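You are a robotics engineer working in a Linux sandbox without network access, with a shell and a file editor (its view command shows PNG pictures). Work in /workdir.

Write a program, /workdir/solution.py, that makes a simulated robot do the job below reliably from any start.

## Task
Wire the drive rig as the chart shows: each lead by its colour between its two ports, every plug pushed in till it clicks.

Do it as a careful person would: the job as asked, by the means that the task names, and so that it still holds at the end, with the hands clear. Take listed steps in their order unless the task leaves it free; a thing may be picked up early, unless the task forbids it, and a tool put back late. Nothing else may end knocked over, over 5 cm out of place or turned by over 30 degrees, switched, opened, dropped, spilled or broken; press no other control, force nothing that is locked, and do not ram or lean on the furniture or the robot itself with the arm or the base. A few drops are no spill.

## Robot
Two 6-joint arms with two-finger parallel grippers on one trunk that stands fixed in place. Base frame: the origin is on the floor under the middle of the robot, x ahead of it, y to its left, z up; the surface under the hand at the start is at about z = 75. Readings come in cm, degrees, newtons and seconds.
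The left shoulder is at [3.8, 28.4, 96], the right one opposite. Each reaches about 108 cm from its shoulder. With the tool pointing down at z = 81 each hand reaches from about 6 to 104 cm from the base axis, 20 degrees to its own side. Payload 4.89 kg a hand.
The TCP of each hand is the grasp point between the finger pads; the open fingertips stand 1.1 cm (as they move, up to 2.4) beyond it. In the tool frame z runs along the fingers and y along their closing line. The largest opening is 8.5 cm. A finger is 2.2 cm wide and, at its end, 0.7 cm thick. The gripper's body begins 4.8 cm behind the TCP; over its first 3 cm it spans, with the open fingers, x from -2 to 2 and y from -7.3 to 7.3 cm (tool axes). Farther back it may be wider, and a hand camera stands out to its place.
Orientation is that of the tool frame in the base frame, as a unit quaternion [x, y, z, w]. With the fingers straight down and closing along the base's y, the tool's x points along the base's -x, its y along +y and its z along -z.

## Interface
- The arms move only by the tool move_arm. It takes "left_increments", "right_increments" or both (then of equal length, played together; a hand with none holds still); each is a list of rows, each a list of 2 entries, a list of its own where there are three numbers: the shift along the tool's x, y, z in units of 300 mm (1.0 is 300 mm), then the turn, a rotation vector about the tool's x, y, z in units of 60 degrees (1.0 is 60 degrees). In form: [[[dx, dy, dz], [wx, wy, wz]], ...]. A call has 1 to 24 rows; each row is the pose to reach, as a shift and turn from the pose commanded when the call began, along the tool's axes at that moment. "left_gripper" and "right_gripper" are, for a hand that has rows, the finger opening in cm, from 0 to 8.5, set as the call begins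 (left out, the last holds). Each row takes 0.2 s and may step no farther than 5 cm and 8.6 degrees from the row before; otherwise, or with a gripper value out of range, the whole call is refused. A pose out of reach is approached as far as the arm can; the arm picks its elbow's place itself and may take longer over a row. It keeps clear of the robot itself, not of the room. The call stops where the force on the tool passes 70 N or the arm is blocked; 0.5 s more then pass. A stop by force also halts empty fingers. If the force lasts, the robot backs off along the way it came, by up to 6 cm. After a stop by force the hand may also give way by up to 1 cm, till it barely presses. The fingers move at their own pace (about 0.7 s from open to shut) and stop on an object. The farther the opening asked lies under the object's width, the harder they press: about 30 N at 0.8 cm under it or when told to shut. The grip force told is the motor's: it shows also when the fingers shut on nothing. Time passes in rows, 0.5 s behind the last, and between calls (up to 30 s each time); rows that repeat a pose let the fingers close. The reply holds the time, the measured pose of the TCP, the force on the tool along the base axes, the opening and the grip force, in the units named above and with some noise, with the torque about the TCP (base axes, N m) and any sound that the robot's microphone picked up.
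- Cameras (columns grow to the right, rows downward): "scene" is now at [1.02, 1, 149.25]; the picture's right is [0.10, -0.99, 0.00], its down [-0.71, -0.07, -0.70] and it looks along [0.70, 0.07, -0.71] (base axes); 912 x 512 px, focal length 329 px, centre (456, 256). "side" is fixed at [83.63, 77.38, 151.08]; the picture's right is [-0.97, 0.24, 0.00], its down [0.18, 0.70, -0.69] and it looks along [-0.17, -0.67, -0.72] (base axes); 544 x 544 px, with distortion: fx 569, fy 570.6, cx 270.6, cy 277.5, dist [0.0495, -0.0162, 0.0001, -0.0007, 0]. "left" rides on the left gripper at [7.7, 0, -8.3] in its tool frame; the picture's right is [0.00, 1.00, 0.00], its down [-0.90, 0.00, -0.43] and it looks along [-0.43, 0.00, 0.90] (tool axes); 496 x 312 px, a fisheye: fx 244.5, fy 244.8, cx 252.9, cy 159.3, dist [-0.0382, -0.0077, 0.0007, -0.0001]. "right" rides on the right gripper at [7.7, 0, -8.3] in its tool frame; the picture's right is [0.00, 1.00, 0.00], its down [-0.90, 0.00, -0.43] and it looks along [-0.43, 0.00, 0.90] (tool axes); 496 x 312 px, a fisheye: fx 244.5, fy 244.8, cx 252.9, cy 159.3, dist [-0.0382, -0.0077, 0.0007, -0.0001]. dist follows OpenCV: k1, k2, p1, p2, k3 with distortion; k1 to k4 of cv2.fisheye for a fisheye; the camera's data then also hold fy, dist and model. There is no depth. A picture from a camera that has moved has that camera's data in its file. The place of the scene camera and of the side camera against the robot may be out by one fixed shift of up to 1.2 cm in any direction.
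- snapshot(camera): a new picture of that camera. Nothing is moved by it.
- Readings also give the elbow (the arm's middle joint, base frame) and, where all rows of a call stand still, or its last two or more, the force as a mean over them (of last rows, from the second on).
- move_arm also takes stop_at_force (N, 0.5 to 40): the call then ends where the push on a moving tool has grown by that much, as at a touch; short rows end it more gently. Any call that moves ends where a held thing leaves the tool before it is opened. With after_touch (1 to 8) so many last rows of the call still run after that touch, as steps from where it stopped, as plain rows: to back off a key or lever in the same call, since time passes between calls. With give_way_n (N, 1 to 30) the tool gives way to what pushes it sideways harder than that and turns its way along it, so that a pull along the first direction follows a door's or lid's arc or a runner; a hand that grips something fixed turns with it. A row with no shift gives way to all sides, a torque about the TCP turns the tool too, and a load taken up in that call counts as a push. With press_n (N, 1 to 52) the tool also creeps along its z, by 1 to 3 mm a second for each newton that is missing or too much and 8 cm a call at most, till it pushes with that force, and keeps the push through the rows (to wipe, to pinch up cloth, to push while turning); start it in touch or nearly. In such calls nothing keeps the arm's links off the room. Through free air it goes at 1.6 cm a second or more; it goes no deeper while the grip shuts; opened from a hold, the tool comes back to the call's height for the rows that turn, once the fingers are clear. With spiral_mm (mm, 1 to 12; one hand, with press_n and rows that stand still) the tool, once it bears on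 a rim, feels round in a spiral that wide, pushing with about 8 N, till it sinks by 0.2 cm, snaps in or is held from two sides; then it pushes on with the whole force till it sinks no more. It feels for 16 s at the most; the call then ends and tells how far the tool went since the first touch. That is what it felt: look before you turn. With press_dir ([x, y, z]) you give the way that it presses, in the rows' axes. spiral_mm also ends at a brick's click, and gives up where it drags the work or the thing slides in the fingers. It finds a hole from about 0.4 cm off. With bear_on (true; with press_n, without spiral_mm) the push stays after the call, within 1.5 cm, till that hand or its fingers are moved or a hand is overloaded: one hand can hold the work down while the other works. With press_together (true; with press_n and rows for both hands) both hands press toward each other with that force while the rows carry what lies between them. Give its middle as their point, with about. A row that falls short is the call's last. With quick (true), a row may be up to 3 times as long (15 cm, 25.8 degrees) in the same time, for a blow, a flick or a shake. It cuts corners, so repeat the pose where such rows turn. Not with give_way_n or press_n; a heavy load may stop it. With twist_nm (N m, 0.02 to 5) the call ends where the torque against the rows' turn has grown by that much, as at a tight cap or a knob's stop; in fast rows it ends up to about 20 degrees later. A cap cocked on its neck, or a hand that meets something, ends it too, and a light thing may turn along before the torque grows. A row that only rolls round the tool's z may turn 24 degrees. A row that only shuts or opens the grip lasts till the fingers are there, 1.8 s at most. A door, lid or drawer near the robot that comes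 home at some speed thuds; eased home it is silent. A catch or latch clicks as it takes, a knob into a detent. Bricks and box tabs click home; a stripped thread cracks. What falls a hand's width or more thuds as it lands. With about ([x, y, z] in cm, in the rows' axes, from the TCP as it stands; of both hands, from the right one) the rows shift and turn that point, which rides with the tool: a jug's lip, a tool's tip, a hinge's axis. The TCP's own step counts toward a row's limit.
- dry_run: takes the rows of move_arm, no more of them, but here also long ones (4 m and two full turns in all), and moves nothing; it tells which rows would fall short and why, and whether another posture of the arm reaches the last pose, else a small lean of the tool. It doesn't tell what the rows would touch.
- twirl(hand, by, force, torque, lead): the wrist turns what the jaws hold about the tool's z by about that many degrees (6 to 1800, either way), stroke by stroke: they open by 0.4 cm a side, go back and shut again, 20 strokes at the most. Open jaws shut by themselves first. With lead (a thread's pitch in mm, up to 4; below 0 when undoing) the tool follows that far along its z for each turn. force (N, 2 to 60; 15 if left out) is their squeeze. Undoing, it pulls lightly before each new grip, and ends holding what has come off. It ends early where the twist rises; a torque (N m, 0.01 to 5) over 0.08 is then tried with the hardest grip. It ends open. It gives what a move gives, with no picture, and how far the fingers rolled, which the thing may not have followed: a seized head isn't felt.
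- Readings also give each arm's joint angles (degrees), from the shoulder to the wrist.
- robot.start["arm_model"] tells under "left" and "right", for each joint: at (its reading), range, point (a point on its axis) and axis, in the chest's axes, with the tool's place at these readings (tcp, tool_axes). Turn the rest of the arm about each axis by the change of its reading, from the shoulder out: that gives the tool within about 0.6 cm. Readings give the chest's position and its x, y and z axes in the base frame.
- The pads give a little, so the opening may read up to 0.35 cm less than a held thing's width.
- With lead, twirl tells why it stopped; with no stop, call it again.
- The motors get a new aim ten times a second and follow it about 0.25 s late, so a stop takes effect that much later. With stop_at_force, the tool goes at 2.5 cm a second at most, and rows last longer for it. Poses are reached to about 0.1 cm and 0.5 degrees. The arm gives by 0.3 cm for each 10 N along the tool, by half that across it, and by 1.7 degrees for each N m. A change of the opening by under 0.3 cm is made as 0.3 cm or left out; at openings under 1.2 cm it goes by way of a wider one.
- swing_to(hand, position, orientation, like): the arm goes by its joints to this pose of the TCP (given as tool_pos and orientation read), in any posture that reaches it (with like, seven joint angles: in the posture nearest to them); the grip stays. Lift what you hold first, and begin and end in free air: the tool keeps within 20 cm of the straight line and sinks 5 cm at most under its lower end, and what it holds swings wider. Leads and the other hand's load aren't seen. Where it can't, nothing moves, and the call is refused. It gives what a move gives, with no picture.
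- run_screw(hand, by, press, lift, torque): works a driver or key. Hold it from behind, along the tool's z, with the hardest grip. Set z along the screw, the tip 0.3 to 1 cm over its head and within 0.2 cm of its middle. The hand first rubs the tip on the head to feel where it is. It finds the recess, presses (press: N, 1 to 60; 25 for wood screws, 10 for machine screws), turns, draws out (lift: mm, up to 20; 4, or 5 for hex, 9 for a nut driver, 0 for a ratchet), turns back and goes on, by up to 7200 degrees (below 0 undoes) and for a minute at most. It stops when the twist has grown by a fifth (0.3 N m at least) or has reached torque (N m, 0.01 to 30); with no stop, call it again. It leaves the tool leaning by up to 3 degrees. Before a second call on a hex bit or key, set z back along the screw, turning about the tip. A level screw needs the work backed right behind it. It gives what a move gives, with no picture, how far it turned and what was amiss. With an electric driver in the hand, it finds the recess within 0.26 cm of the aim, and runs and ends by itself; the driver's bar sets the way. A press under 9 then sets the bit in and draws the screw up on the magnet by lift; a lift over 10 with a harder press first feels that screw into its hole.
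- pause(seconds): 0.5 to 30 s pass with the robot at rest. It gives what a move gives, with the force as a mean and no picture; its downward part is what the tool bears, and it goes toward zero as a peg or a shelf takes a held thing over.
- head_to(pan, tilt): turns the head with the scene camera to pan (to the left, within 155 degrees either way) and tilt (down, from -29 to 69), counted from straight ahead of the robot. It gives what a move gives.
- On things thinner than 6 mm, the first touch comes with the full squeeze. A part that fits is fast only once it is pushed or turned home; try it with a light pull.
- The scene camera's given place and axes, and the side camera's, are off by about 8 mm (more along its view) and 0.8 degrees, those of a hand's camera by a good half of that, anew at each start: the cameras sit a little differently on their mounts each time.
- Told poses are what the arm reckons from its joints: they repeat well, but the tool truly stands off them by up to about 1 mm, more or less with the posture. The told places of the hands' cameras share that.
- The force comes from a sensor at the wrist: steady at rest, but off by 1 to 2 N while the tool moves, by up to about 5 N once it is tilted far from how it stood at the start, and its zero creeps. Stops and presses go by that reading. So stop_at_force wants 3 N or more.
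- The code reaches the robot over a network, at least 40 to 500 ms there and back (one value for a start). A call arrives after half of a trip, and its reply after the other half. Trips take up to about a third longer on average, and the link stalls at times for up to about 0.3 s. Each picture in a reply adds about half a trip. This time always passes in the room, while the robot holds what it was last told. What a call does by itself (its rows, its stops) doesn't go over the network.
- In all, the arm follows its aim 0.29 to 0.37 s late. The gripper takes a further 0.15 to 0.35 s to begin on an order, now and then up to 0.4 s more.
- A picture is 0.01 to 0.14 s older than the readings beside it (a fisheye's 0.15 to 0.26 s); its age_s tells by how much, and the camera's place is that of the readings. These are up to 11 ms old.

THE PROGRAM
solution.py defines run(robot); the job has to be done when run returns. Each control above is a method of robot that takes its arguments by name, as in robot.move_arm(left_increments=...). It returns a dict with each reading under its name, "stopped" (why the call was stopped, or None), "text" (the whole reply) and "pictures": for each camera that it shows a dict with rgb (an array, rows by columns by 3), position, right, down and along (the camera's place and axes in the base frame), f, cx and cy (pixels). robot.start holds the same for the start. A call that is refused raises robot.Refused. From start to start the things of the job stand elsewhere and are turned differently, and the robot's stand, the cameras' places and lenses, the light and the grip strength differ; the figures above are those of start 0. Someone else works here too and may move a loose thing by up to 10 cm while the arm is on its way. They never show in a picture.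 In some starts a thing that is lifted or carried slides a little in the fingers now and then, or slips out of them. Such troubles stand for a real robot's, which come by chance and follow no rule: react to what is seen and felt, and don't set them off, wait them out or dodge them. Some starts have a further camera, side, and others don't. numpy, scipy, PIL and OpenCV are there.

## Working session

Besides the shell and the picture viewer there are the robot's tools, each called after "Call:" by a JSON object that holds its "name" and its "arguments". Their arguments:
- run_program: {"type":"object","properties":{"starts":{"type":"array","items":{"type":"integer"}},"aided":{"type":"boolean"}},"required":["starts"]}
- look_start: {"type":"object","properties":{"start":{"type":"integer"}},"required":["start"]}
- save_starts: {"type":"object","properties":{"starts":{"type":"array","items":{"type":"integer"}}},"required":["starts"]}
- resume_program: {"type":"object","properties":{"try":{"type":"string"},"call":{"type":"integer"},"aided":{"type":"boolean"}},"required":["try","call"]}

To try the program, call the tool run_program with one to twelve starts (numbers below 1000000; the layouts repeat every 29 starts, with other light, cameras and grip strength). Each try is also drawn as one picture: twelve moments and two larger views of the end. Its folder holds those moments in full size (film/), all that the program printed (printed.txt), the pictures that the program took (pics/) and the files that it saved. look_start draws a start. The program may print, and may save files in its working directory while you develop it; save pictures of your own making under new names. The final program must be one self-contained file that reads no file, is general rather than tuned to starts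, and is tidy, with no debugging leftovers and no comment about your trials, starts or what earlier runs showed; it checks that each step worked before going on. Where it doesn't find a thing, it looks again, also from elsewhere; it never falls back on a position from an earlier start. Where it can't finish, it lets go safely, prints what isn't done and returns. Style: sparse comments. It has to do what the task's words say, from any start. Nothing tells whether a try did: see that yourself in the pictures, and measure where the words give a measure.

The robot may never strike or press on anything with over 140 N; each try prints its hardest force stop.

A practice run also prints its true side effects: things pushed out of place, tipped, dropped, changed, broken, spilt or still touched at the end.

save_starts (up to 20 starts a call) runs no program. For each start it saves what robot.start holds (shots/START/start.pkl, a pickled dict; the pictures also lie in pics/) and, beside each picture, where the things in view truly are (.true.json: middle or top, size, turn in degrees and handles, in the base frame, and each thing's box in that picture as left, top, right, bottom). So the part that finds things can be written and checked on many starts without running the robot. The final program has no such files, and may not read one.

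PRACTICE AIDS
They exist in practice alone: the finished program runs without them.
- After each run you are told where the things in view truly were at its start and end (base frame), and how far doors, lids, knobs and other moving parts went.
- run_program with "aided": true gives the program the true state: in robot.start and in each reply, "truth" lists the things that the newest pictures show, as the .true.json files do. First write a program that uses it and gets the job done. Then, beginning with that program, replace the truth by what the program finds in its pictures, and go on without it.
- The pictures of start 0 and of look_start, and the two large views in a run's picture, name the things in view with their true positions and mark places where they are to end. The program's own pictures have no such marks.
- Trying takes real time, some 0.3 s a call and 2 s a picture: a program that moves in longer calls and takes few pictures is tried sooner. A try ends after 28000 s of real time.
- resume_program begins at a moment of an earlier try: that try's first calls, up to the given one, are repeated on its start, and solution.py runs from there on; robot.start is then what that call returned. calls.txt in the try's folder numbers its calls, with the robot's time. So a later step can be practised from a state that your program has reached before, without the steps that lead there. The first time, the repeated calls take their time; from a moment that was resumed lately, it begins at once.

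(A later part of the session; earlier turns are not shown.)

Call:
{"name": "run_program", "arguments": {"starts": [111,112,113,114,115,116,117,118,119,120,121,122]}}

```text
start 111: the program ran to its end; ended at 637 s after 389 calls; force stops 0; side effects: none; picture: runs/022_start111/film.png
truly, at the start (base frame, cm): red lead middle [70.3, 26.6, 75.4]; red plug middle [65.1, 42.2, 75.7], turned 15.0 degrees; red plug middle [75.9, 11.2, 75.7], turned -161.0 degrees; yellow lead middle [54.7, -11.3, 75.3]; yellow plug middle [58.2, 4.7, 75.7], turned -13.0 degrees; yellow plug middle [51.1, -27.4, 75.7], turned 167.0 degrees; green lead middle [68.5, 37.5, 75.3]; green plug middle [70.5, 53.8, 75.7], turned -7.0 degrees; green plug middle [66.4, 21.2, 75.7], turned 173.0 degrees; blue lead middle [73.5, -2.1, 75.3]; blue plug middle [71.5, 14.4, 75.7], turned 7.0 degrees; blue plug middle [75.5, -18.6, 75.7], turned -173.0 degrees; white lead middle [68.8, -10.0, 75.3]; white plug middle [71.0, 6.5, 75.7], turned -8.0 degrees; white plug middle [66.5, -26.4, 75.7], turned 172.0 degrees
truly, at the end (base frame, cm): red lead middle [71.1, 33.0, 77.1]; red plug middle [78.6, 42.5, 78.6], turned -90.0 degrees; red plug middle [78.6, 23.5, 78.6], turned -90.0 degrees; yellow lead middle [70.3, 25.8, 77.0]; yellow plug middle [78.6, 33.0, 78.6], turned -90.0 degrees; yellow plug middle [78.6, 18.5, 78.6], turned -90.0 degrees; green lead middle [70.3, 6.3, 77.0]; green plug middle [78.6, 13.5, 78.6], turned -90.0 degrees; green plug middle [78.6, -1.0, 78.6], turned -90.0 degrees; blue lead middle [71.1, -1.0, 77.1]; blue plug middle [78.8, 8.5, 78.6], turned -90.0 degrees; blue plug middle [78.8, -10.5, 78.6], turned -90.0 degrees; white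 lead middle [69.8, -20.2, 76.9]; white plug middle [78.8, -15.5, 78.6], turned -90.0 degrees; white plug middle [78.8, -25.0, 78.6], turned -90.0 degrees
All five leads are plugged in.

start 112: the program ran to its end; ended at 1019 s after 485 calls; force stops 0; side effects: none; picture: runs/022_start112/film.png
truly, at the start (base frame, cm): red lead middle [77.4, 27.0, 75.3]; red plug middle [83.2, 42.3, 75.7], turned -21.0 degrees; red plug middle [71.6, 11.6, 75.7], turned 159.0 degrees; yellow lead middle [53.9, -8.8, 75.3]; yellow plug middle [49.0, 6.8, 75.7], turned 17.0 degrees; yellow plug middle [58.8, -24.5, 75.7], turned -163.0 degrees; green lead middle [67.2, 22.9, 75.3]; green plug middle [71.3, 38.8, 75.7], turned -15.0 degrees; green plug middle [63.0, 7.0, 75.7], turned 165.0 degrees; blue lead middle [74.9, -16.6, 75.3]; blue plug middle [74.8, 0.0, 75.7], turned 0.0 degrees; blue plug middle [74.9, -33.2, 75.7], turned -180.0 degrees; white lead middle [81.5, -2.4, 75.3]; white plug middle [79.3, 14.0, 75.7], turned 8.0 degrees; white plug middle [83.7, -18.9, 75.7], turned -172.0 degrees
truly, at the end (base frame, cm): red lead middle [76.1, 33.0, 77.0]; red plug middle [83.6, 42.5, 78.6], turned -90.0 degrees; red plug middle [83.6, 23.5, 78.6], turned -90.0 degrees; yellow lead middle [75.3, 25.8, 76.9]; yellow plug middle [83.6, 33.0, 78.6], turned -90.0 degrees; yellow plug middle [83.6, 18.5, 78.6], turned -90.0 degrees; green lead middle [75.3, 6.3, 76.8]; green plug middle [83.6, 13.5, 78.6], turned -90.0 degrees; green plug middle [83.6, -1.0, 78.6], turned -90.0 degrees; blue lead middle [76.1, -1.0, 77.2]; blue plug middle [83.8, 8.5, 78.6], turned -90.0 degrees; blue plug middle [83.8, -10.5, 78.6], turned -90.0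 degrees; white lead middle [74.8, -19.8, 76.9]; white plug middle [83.8, -15.5, 78.6], turned -90.0 degrees; white plug middle [83.8, -25.0, 78.6], turned -90.0 degrees
All five leads are plugged in.

start 113: the program ran to its end; ended at 930 s after 470 calls; force stops 0; side effects: none; picture: runs/022_start113/film.png
truly, at the start (base frame, cm): red lead middle [82.3, 26.6, 75.3]; red plug middle [81.9, 43.0, 75.7], turned 2.0 degrees; red plug middle [82.8, 10.2, 75.7], turned -178.0 degrees; yellow lead middle [67.6, -24.3, 75.2]; yellow plug middle [65.2, -8.0, 75.7], turned 5.0 degrees; yellow plug middle [70.1, -40.5, 75.7], turned -172.0 degrees; green lead middle [57.7, 18.9, 75.3]; green plug middle [61.8, 34.8, 75.7], turned -14.0 degrees; green plug middle [53.7, 3.0, 75.7], turned 166.0 degrees; blue lead middle [78.1, -12.8, 75.3]; blue plug middle [78.2, 3.6, 75.7], turned 5.0 degrees; blue plug middle [74.3, -28.8, 75.7], turned 160.0 degrees; white lead middle [78.7, -26.5, 75.3]; white plug middle [67.9, -14.5, 75.7], turned 43.0 degrees; white plug middle [81.8, -41.3, 75.7], turned 165.0 degrees
truly, at the end (base frame, cm): red lead middle [76.1, 28.0, 77.0]; red plug middle [83.6, 37.5, 78.6], turned -90.0 degrees; red plug middle [83.6, 18.5, 78.6], turned -90.0 degrees; yellow lead middle [75.3, 20.7, 77.0]; yellow plug middle [83.6, 28.0, 78.6], turned -90.0 degrees; yellow plug middle [83.6, 13.5, 78.6], turned -90.0 degrees; green lead middle [75.3, 1.3, 76.8]; green plug middle [83.6, 8.5, 78.6], turned -90.0 degrees; green plug middle [83.6, -6.0, 78.6], turned -90.0 degrees; blue lead middle [76.1, -6.0, 77.2]; blue plug middle [83.8, 3.5, 78.6], turned -90.0 degrees; blue plug middle [83.8, -15.5, 78.6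], turned -90.0 degrees; white lead middle [75.1, -25.5, 77.0]; white plug middle [83.8, -20.5, 78.6], turned -90.0 degrees; white plug middle [83.8, -30.0, 78.6], turned -90.0 degrees
white lead: there is no room to take it
All five leads are plugged in.

start 114: the program ran to its end; ended at 856 s after 459 calls; force stops 0; side effects: none; picture: runs/022_start114/film.png
truly, at the start (base frame, cm): red lead middle [75.1, 9.4, 75.3]; red plug middle [68.8, 24.6, 75.7], turned 22.0 degrees; red plug middle [81.3, -5.8, 75.7], turned -158.0 degrees; yellow lead middle [68.2, -31.7, 75.3]; yellow plug middle [67.8, -15.3, 75.7], turned 1.0 degrees; yellow plug middle [68.5, -48.1, 75.7], turned -179.0 degrees; green lead middle [58.8, 9.5, 75.3]; green plug middle [60.1, 25.8, 75.7], turned -5.0 degrees; green plug middle [57.3, -6.9, 75.7], turned 175.0 degrees; blue lead middle [81.9, -14.5, 75.3]; blue plug middle [83.4, 2.0, 75.7], turned -5.0 degrees; blue plug middle [80.3, -31.0, 75.7], turned 175.0 degrees; white lead middle [62.2, -15.7, 75.3]; white plug middle [67.8, -0.1, 75.7], turned -20.0 degrees; white plug middle [56.7, -31.3, 75.7], turned 160.0 degrees
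truly, at the end (base frame, cm): red lead middle [76.1, 23.0, 77.0]; red plug middle [83.6, 32.5, 78.6], turned -90.0 degrees; red plug middle [83.6, 13.5, 78.6], turned -90.0 degrees; yellow lead middle [75.3, 15.7, 77.0]; yellow plug middle [83.6, 23.0, 78.6], turned -90.0 degrees; yellow plug middle [83.6, 8.5, 78.6], turned -90.0 degrees; green lead middle [75.3, -3.8, 76.9]; green plug middle [83.6, 3.5, 78.6], turned -90.0 degrees; green plug middle [83.6, -11.0, 78.6], turned -90.0 degrees; blue lead middle [76.2, -11.2, 77.0]; blue plug middle [83.8, -1.5, 78.6], turned -90.0 degrees; blue plug middle [83.8, -20.5, 78.6], turned -90.0 degrees; white lead middle [74.8, -30.2, 76.8]; white plug middle [83.8, -25.5, 78.6], turned -90.0 degrees; white plug middle [83.8, -35.0, 78.6], turned -90.0 degrees
blue lead: the grip missed
All five leads are plugged in.

start 115: the program ran to its end; ended at 775 s after 473 calls; force stops 0; side effects: none; picture: runs/022_start115/film.png
truly, at the start (base frame, cm): red lead middle [75.0, 17.9, 75.3]; red plug middle [74.1, 34.4, 75.7], turned 3.0 degrees; red plug middle [75.8, 1.6, 75.7], turned -177.0 degrees; yellow lead middle [52.5, -18.6, 75.3]; yellow plug middle [56.6, -2.7, 75.7], turned -15.0 degrees; yellow plug middle [48.3, -34.5, 75.7], turned 165.0 degrees; green lead middle [61.6, 21.9, 75.3]; green plug middle [62.8, 38.3, 75.7], turned -4.0 degrees; green plug middle [60.4, 5.6, 75.7], turned 176.0 degrees; blue lead middle [72.6, -12.9, 75.3]; blue plug middle [69.7, 3.4, 75.7], turned 10.0 degrees; blue plug middle [75.5, -29.3, 75.7], turned -170.0 degrees; white lead middle [66.6, -28.4, 75.3]; white plug middle [68.2, -11.9, 75.7], turned -6.0 degrees; white plug middle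 [64.9, -45.0, 75.7], turned 174.0 degrees
truly, at the end (base frame, cm): red lead middle [71.2, 23.0, 77.0]; red plug middle [78.6, 32.5, 78.6], turned -90.0 degrees; red plug middle [78.6, 13.5, 78.6], turned -90.0 degrees; yellow lead middle [71.6, 17.8, 77.0]; yellow plug middle [78.6, 23.0, 78.6], turned -90.0 degrees; yellow plug middle [78.6, 8.5, 78.6], turned -90.0 degrees; green lead middle [70.3, -3.7, 77.0]; green plug middle [78.6, 3.5, 78.6], turned -90.0 degrees; green plug middle [78.6, -11.0, 78.6], turned -90.0 degrees; blue lead middle [71.1, -10.9, 77.0]; blue plug middle [78.8, -1.5, 78.6], turned -90.0 degrees; blue plug middle [78.8, -20.5, 78.6], turned -90.0 degrees; white lead middle [69.8, -30.3, 76.9]; white plug middle [78.8, -25.5, 78.6], turned -90.0 degrees; white plug middle [78.8, -35.0, 78.6], turned -90.0 degrees
All five leads are plugged in.

start 116: the program ran to its end; ended at 877 s after 431 calls; force stops 0; side effects: none; picture: runs/022_start116/film.png
truly, at the start (base frame, cm): red lead middle [75.4, 27.9, 75.3]; red plug middle [78.4, 44.0, 75.7], turned -11.0 degrees; red plug middle [72.4, 11.7, 75.7], turned 169.0 degrees; yellow lead middle [61.3, -15.4, 75.3]; yellow plug middle [66.0, 0.3, 75.7], turned -17.0 degrees; yellow plug middle [56.5, -31.2, 75.7], turned 163.0 degrees; green lead middle [63.7, 29.8, 75.3]; green plug middle [68.7, 45.4, 75.7], turned -18.0 degrees; green plug middle [58.6, 14.2, 75.7], turned 162.0 degrees; blue lead middle [80.8, -23.1, 75.3]; blue plug middle [77.0, -6.9, 75.7], turned 12.0 degrees; blue plug middle [84.5, -39.3, 75.7], turned -167.0 degrees; white lead middle [76.3, -15.6, 75.3]; white plug middle [79.6, 0.6, 75.7], turned -9.0 degrees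; white plug middle [72.8, -31.9, 75.7], turned 168.0 degrees
truly, at the end (base frame, cm): red lead middle [76.1, 28.0, 77.0]; red plug middle [83.6, 37.5, 78.6], turned -90.0 degrees; red plug middle [83.6, 18.5, 78.6], turned -90.0 degrees; yellow lead middle [75.3, 20.8, 77.0]; yellow plug middle [83.6, 28.0, 78.6], turned -90.0 degrees; yellow plug middle [83.6, 13.5, 78.6], turned -90.0 degrees; green lead middle [75.3, 1.3, 76.8]; green plug middle [83.6, 8.5, 78.6], turned -90.0 degrees; green plug middle [83.6, -6.0, 78.6], turned -90.0 degrees; blue lead middle [76.1, -5.9, 77.2]; blue plug middle [83.8, 3.5, 78.6], turned -90.0 degrees; blue plug middle [83.8, -15.5, 78.6], turned -90.0 degrees; white lead middle [74.8, -25.2, 76.8]; white plug middle [83.8, -20.5, 78.6], turned -90.0 degrees; white plug middle [83.8, -30.0, 78.6], turned -90.0 degrees
All five leads are plugged in.

start 117: the program ran to its end; ended at 721 s after 433 calls; force stops 0; side effects: none; picture: runs/022_start117/film.png
truly, at the start (base frame, cm): red lead middle [86.6, 12.6, 75.3]; red plug middle [87.2, 29.0, 75.7], turned -2.0 degrees; red plug middle [86.0, -3.8, 75.7], turned 178.0 degrees; yellow lead middle [60.8, -13.7, 75.3]; yellow plug middle [63.5, 2.5, 75.7], turned -10.0 degrees; yellow plug middle [58.0, -29.9, 75.7], turned 170.0 degrees; green lead middle [67.8, 22.4, 75.3]; green plug middle [65.3, 38.6, 75.7], turned 9.0 degrees; green plug middle [70.2, 6.2, 75.7], turned -171.0 degrees; blue lead middle [83.0, -21.2, 75.3]; blue plug middle [81.8, -4.7, 75.7], turned 4.0 degrees; blue plug middle [84.2, -37.8, 75.7], turned -176.0 degrees; white lead middle [68.5, -18.5, 75.3]; white plug middle [72.3, -2.3, 75.7], turned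 -13.0 degrees; white plug middle [64.6, -34.6, 75.7], turned 167.0 degrees
truly, at the end (base frame, cm): red lead middle [81.1, 22.9, 77.1]; red plug middle [88.6, 32.5, 78.6], turned -90.0 degrees; red plug middle [88.6, 13.5, 78.6], turned -90.0 degrees; yellow lead middle [80.3, 15.8, 77.1]; yellow plug middle [88.6, 23.0, 78.6], turned -90.0 degrees; yellow plug middle [88.6, 8.5, 78.6], turned -90.0 degrees; green lead middle [80.2, -3.8, 77.0]; green plug middle [88.6, 3.5, 78.6], turned -90.0 degrees; green plug middle [88.6, -11.0, 78.6], turned -90.0 degrees; blue lead middle [81.1, -10.9, 77.1]; blue plug middle [88.8, -1.5, 78.6], turned -90.0 degrees; blue plug middle [88.8, -20.5, 78.6], turned -90.0 degrees; white lead middle [79.8, -30.3, 76.9]; white plug middle [88.8, -25.5, 78.6], turned -90.0 degrees; white plug middle [88.8, -35.0, 78.6], turned -90.0 degrees
All five leads are plugged in.

start 118: the program ran to its end; ended at 737 s after 457 calls; force stops 0; side effects: none; picture: runs/022_start118/film.png
truly, at the start (base frame, cm): red lead middle [80.6, 41.3, 75.3]; red plug middle [86.0, 56.8, 75.7], turned -19.0 degrees; red plug middle [75.2, 25.8, 75.7], turned 161.0 degrees; yellow lead middle [53.6, -7.6, 75.3]; yellow plug middle [53.0, 8.8, 75.7], turned 2.0 degrees; yellow plug middle [54.1, -24.0, 75.7], turned -178.0 degrees; green lead middle [70.5, 29.3, 75.3]; green plug middle [76.8, 44.5, 75.7], turned -23.0 degrees; green plug middle [64.2, 14.2, 75.7], turned 157.0 degrees; blue lead middle [82.9, -5.7, 75.3]; blue plug middle [82.7, 10.9, 75.7], turned 0.0 degrees; blue plug middle [83.0, -22.3, 75.7], turned -180.0 degrees; white lead middle [75.1, -14.1, 75.3]; white plug middle [70.3, 1.8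, 75.7], turned 17.0 degrees; white plug middle [79.8, -30.0, 75.7], turned -163.0 degrees
truly, at the end (base frame, cm): red lead middle [76.1, 33.0, 77.0]; red plug middle [83.6, 42.5, 78.6], turned -90.0 degrees; red plug middle [83.6, 23.5, 78.6], turned -90.0 degrees; yellow lead middle [75.3, 25.8, 77.0]; yellow plug middle [83.6, 33.0, 78.6], turned -90.0 degrees; yellow plug middle [83.6, 18.5, 78.6], turned -90.0 degrees; green lead middle [75.3, 6.3, 77.0]; green plug middle [83.6, 13.5, 78.6], turned -90.0 degrees; green plug middle [83.6, -1.0, 78.6], turned -90.0 degrees; blue lead middle [76.1, -1.0, 77.1]; blue plug middle [83.8, 8.5, 78.6], turned -90.0 degrees; blue plug middle [83.8, -10.5, 78.6], turned -90.0 degrees; white lead middle [74.8, -20.3, 76.9]; white plug middle [83.8, -15.5, 78.6], turned -90.0 degrees; white plug middle [83.8, -25.0, 78.6], turned -90.0 degrees
All five leads are plugged in.

start 119: the program ran to its end; ended at 763 s after 423 calls; force stops 0; side effects: none; picture: runs/022_start119/film.png
truly, at the start (base frame, cm): red lead middle [68.7, 13.5, 75.3]; red plug middle [71.9, 29.7, 75.7], turned -11.0 degrees; red plug middle [65.6, -2.6, 75.7], turned 169.0 degrees; yellow lead middle [53.6, -20.6, 75.3]; yellow plug middle [53.5, -4.2, 75.7], turned 0.0 degrees; yellow plug middle [53.7, -37.0, 75.7], turned -180.0 degrees; green lead middle [54.1, 4.9, 75.3]; green plug middle [51.9, 21.2, 75.7], turned 8.0 degrees; green plug middle [56.3, -11.4, 75.7], turned -172.0 degrees; blue lead middle [78.0, -24.6, 75.3]; blue plug middle [77.4, -8.0, 75.7], turned 2.0 degrees; blue plug middle [78.5, -41.2, 75.7], turned -178.0 degrees; white lead middle [74.1, -36.5, 75.3]; white plug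 middle [73.6, -19.9, 75.7], turned 2.0 degrees; white plug middle [74.6, -53.1, 75.7], turned -178.0 degrees
truly, at the end (base frame, cm): red lead middle [71.1, 12.9, 77.0]; red plug middle [78.6, 22.5, 78.6], turned -90.0 degrees; red plug middle [78.6, 3.5, 78.6], turned -90.0 degrees; yellow lead middle [70.3, 5.8, 77.0]; yellow plug middle [78.6, 13.0, 78.5], turned -90.0 degrees; yellow plug middle [78.6, -1.5, 78.6], turned -90.0 degrees; green lead middle [70.2, -13.7, 77.1]; green plug middle [78.6, -6.5, 78.6], turned -90.0 degrees; green plug middle [78.6, -21.0, 78.6], turned -90.0 degrees; blue lead middle [71.1, -21.0, 77.1]; blue plug middle [78.8, -11.5, 78.6], turned -90.0 degrees; blue plug middle [78.8, -30.5, 78.6], turned -90.0 degrees; white lead middle [69.8, -40.3, 76.9]; white plug middle [78.8, -35.5, 78.6], turned -90.0 degrees; white plug middle [78.8, -45.0, 78.6], turned -90.0 degrees
All five leads are plugged in.

start 120: the program ran to its end; ended at 676 s after 417 calls; force stops 0; side effects: none; picture: runs/022_start120/film.png
truly, at the start (base frame, cm): red lead middle [73.7, 15.6, 75.3]; red plug middle [73.6, 32.1, 75.7], turned 1.0 degrees; red plug middle [73.9, -0.8, 75.7], turned -179.0 degrees; yellow lead middle [50.3, -14.4, 75.3]; yellow plug middle [48.7, 1.9, 75.7], turned 5.0 degrees; yellow plug middle [51.8, -30.8, 75.7], turned -175.0 degrees; green lead middle [60.9, 6.2, 75.3]; green plug middle [66.3, 21.7, 75.7], turned -19.0 degrees; green plug middle [55.4, -9.3, 75.7], turned 161.0 degrees; blue lead middle [78.5, -24.2, 75.3]; blue plug middle [79.1, -7.6, 75.7], turned -2.0 degrees; blue plug middle [77.9, -40.8, 75.7], turned 178.0 degrees; white lead middle [64.1, -28.3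, 75.3]; white plug middle [66.3, -11.9, 75.7], turned -8.0 degrees; white plug middle [61.8, -44.8, 75.7], turned 172.0 degrees
truly, at the end (base frame, cm): red lead middle [76.1, 18.0, 77.1]; red plug middle [83.6, 27.5, 78.6], turned -90.0 degrees; red plug middle [83.6, 8.5, 78.6], turned -90.0 degrees; yellow lead middle [75.3, 10.8, 77.1]; yellow plug middle [83.6, 18.0, 78.6], turned -90.0 degrees; yellow plug middle [83.6, 3.5, 78.6], turned -90.0 degrees; green lead middle [75.2, -8.7, 77.0]; green plug middle [83.6, -1.5, 78.6], turned -90.0 degrees; green plug middle [83.6, -16.0, 78.6], turned -90.0 degrees; blue lead middle [76.1, -16.0, 77.1]; blue plug middle [83.8, -6.5, 78.6], turned -90.0 degrees; blue plug middle [83.8, -25.5, 78.6], turned -90.0 degrees; white lead middle [74.8, -35.2, 76.9]; white plug middle [83.8, -30.5, 78.6], turned -90.0 degrees; white plug middle [83.8, -40.0, 78.6], turned -90.0 degrees
All five leads are plugged in.

start 121: the program ran to its end; ended at 757 s after 444 calls; force stops 0; side effects: none; picture: runs/022_start121/film.png
truly, at the start (base frame, cm): red lead middle [70.4, 36.0, 75.3]; red plug middle [71.1, 52.4, 75.7], turned -2.0 degrees; red plug middle [69.7, 19.6, 75.7], turned 178.0 degrees; yellow lead middle [61.5, -10.2, 75.4]; yellow plug middle [60.8, 6.2, 75.7], turned 2.0 degrees; yellow plug middle [61.8, -26.5, 75.7], turned 176.0 degrees; green lead middle [51.2, 19.0, 75.3]; green plug middle [50.6, 35.4, 75.7], turned 2.0 degrees; green plug middle [51.8, 2.6, 75.7], turned -178.0 degrees; blue lead middle [75.5, -3.3, 75.3]; blue plug middle [76.2, 13.3, 75.7], turned -3.0 degrees; blue plug middle [74.7, -19.9, 75.7], turned 177.0 degrees; white lead middle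 [63.4, -14.7, 75.3]; white plug middle [68.3, 1.1, 75.7], turned -12.0 degrees; white plug middle [57.4, -30.2, 75.7], turned 163.0 degrees
truly, at the end (base frame, cm): red lead middle [71.1, 33.0, 77.0]; red plug middle [78.6, 42.5, 78.6], turned -90.0 degrees; red plug middle [78.6, 23.5, 78.6], turned -90.0 degrees; yellow lead middle [70.3, 25.7, 76.9]; yellow plug middle [78.6, 33.0, 78.6], turned -90.0 degrees; yellow plug middle [78.6, 18.5, 78.6], turned -90.0 degrees; green lead middle [70.3, 6.2, 77.0]; green plug middle [78.6, 13.5, 78.6], turned -90.0 degrees; green plug middle [78.6, -1.0, 78.6], turned -90.0 degrees; blue lead middle [71.1, -1.0, 77.1]; blue plug middle [78.8, 8.5, 78.6], turned -90.0 degrees; blue plug middle [78.8, -10.5, 78.6], turned -90.0 degrees; white lead middle [69.8, -20.2, 76.9]; white plug middle [78.8, -15.5, 78.6], turned -90.0 degrees; white plug middle [78.8, -25.0, 78.6], turned -90.0 degrees
All five leads are plugged in.

start 122: the program ran to its end; ended at 783 s after 477 calls; force stops 0; side effects: none; picture: runs/022_start122/film.png
truly, at the start (base frame, cm): red lead middle [75.7, 24.4, 75.3]; red plug middle [74.4, 40.8, 75.7], turned 4.0 degrees; red plug middle [76.9, 8.0, 75.7], turned -176.0 degrees; yellow lead middle [49.3, -22.7, 75.3]; yellow plug middle [50.0, -6.3, 75.7], turned -3.0 degrees; yellow plug middle [48.6, -39.1, 75.7], turned 177.0 degrees; green lead middle [60.6, 6.3, 75.3]; green plug middle [65.1, 22.1, 75.7], turned -16.0 degrees; green plug middle [56.1, -9.4, 75.7], turned 164.0 degrees; blue lead middle [75.7, -23.6, 75.3]; blue plug middle [77.3, -7.1, 75.7], turned -6.0 degrees; blue plug middle [74.0, -40.1, 75.7], turned 174.0 degrees; white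 lead middle [61.0, -18.6, 75.3]; white plug middle [60.9, -2.0, 75.7], turned 0.0 degrees; white plug middle [61.0, -35.2, 75.7], turned -180.0 degrees
truly, at the end (base frame, cm): red lead middle [71.0, 18.0, 77.3]; red plug middle [78.6, 27.5, 78.6], turned -90.0 degrees; red plug middle [78.6, 8.5, 78.6], turned -90.0 degrees; yellow lead middle [70.3, 10.8, 76.9]; yellow plug middle [78.6, 18.0, 78.6], turned -90.0 degrees; yellow plug middle [78.6, 3.5, 78.6], turned -90.0 degrees; green lead middle [70.3, -8.8, 77.0]; green plug middle [78.6, -1.5, 78.6], turned -90.0 degrees; green plug middle [78.6, -16.0, 78.6], turned -90.0 degrees; blue lead middle [71.2, -15.9, 77.0]; blue plug middle [78.8, -6.5, 78.6], turned -90.0 degrees; blue plug middle [78.8, -25.5, 78.6], turned -90.0 degrees; white lead middle [69.8, -35.2, 76.8]; white plug middle [78.8, -30.5, 78.6], turned -90.0 degrees; white plug middle [78.8, -40.0, 78.6], turned -90.0 degrees
All five leads are plugged in.
```

```bash
cd /workdir && for d in runs/021_* runs/022_*; do cmp -s solution.py $d/solution.py || echo "differs: $d"; done; cat runs/021_*/printed.txt runs/022_*/printed.txt | sed 's/^[a-z]* lead: //' | sort | uniq -c; grep -cE "dbg|truth|pickle|open\(" solution.py
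```

```text
     24 All five leads are plugged in.
      1 it did not go home
      3 it slipped out of the fingers
      2 the grip missed
      1 there is no room to take it
0
```

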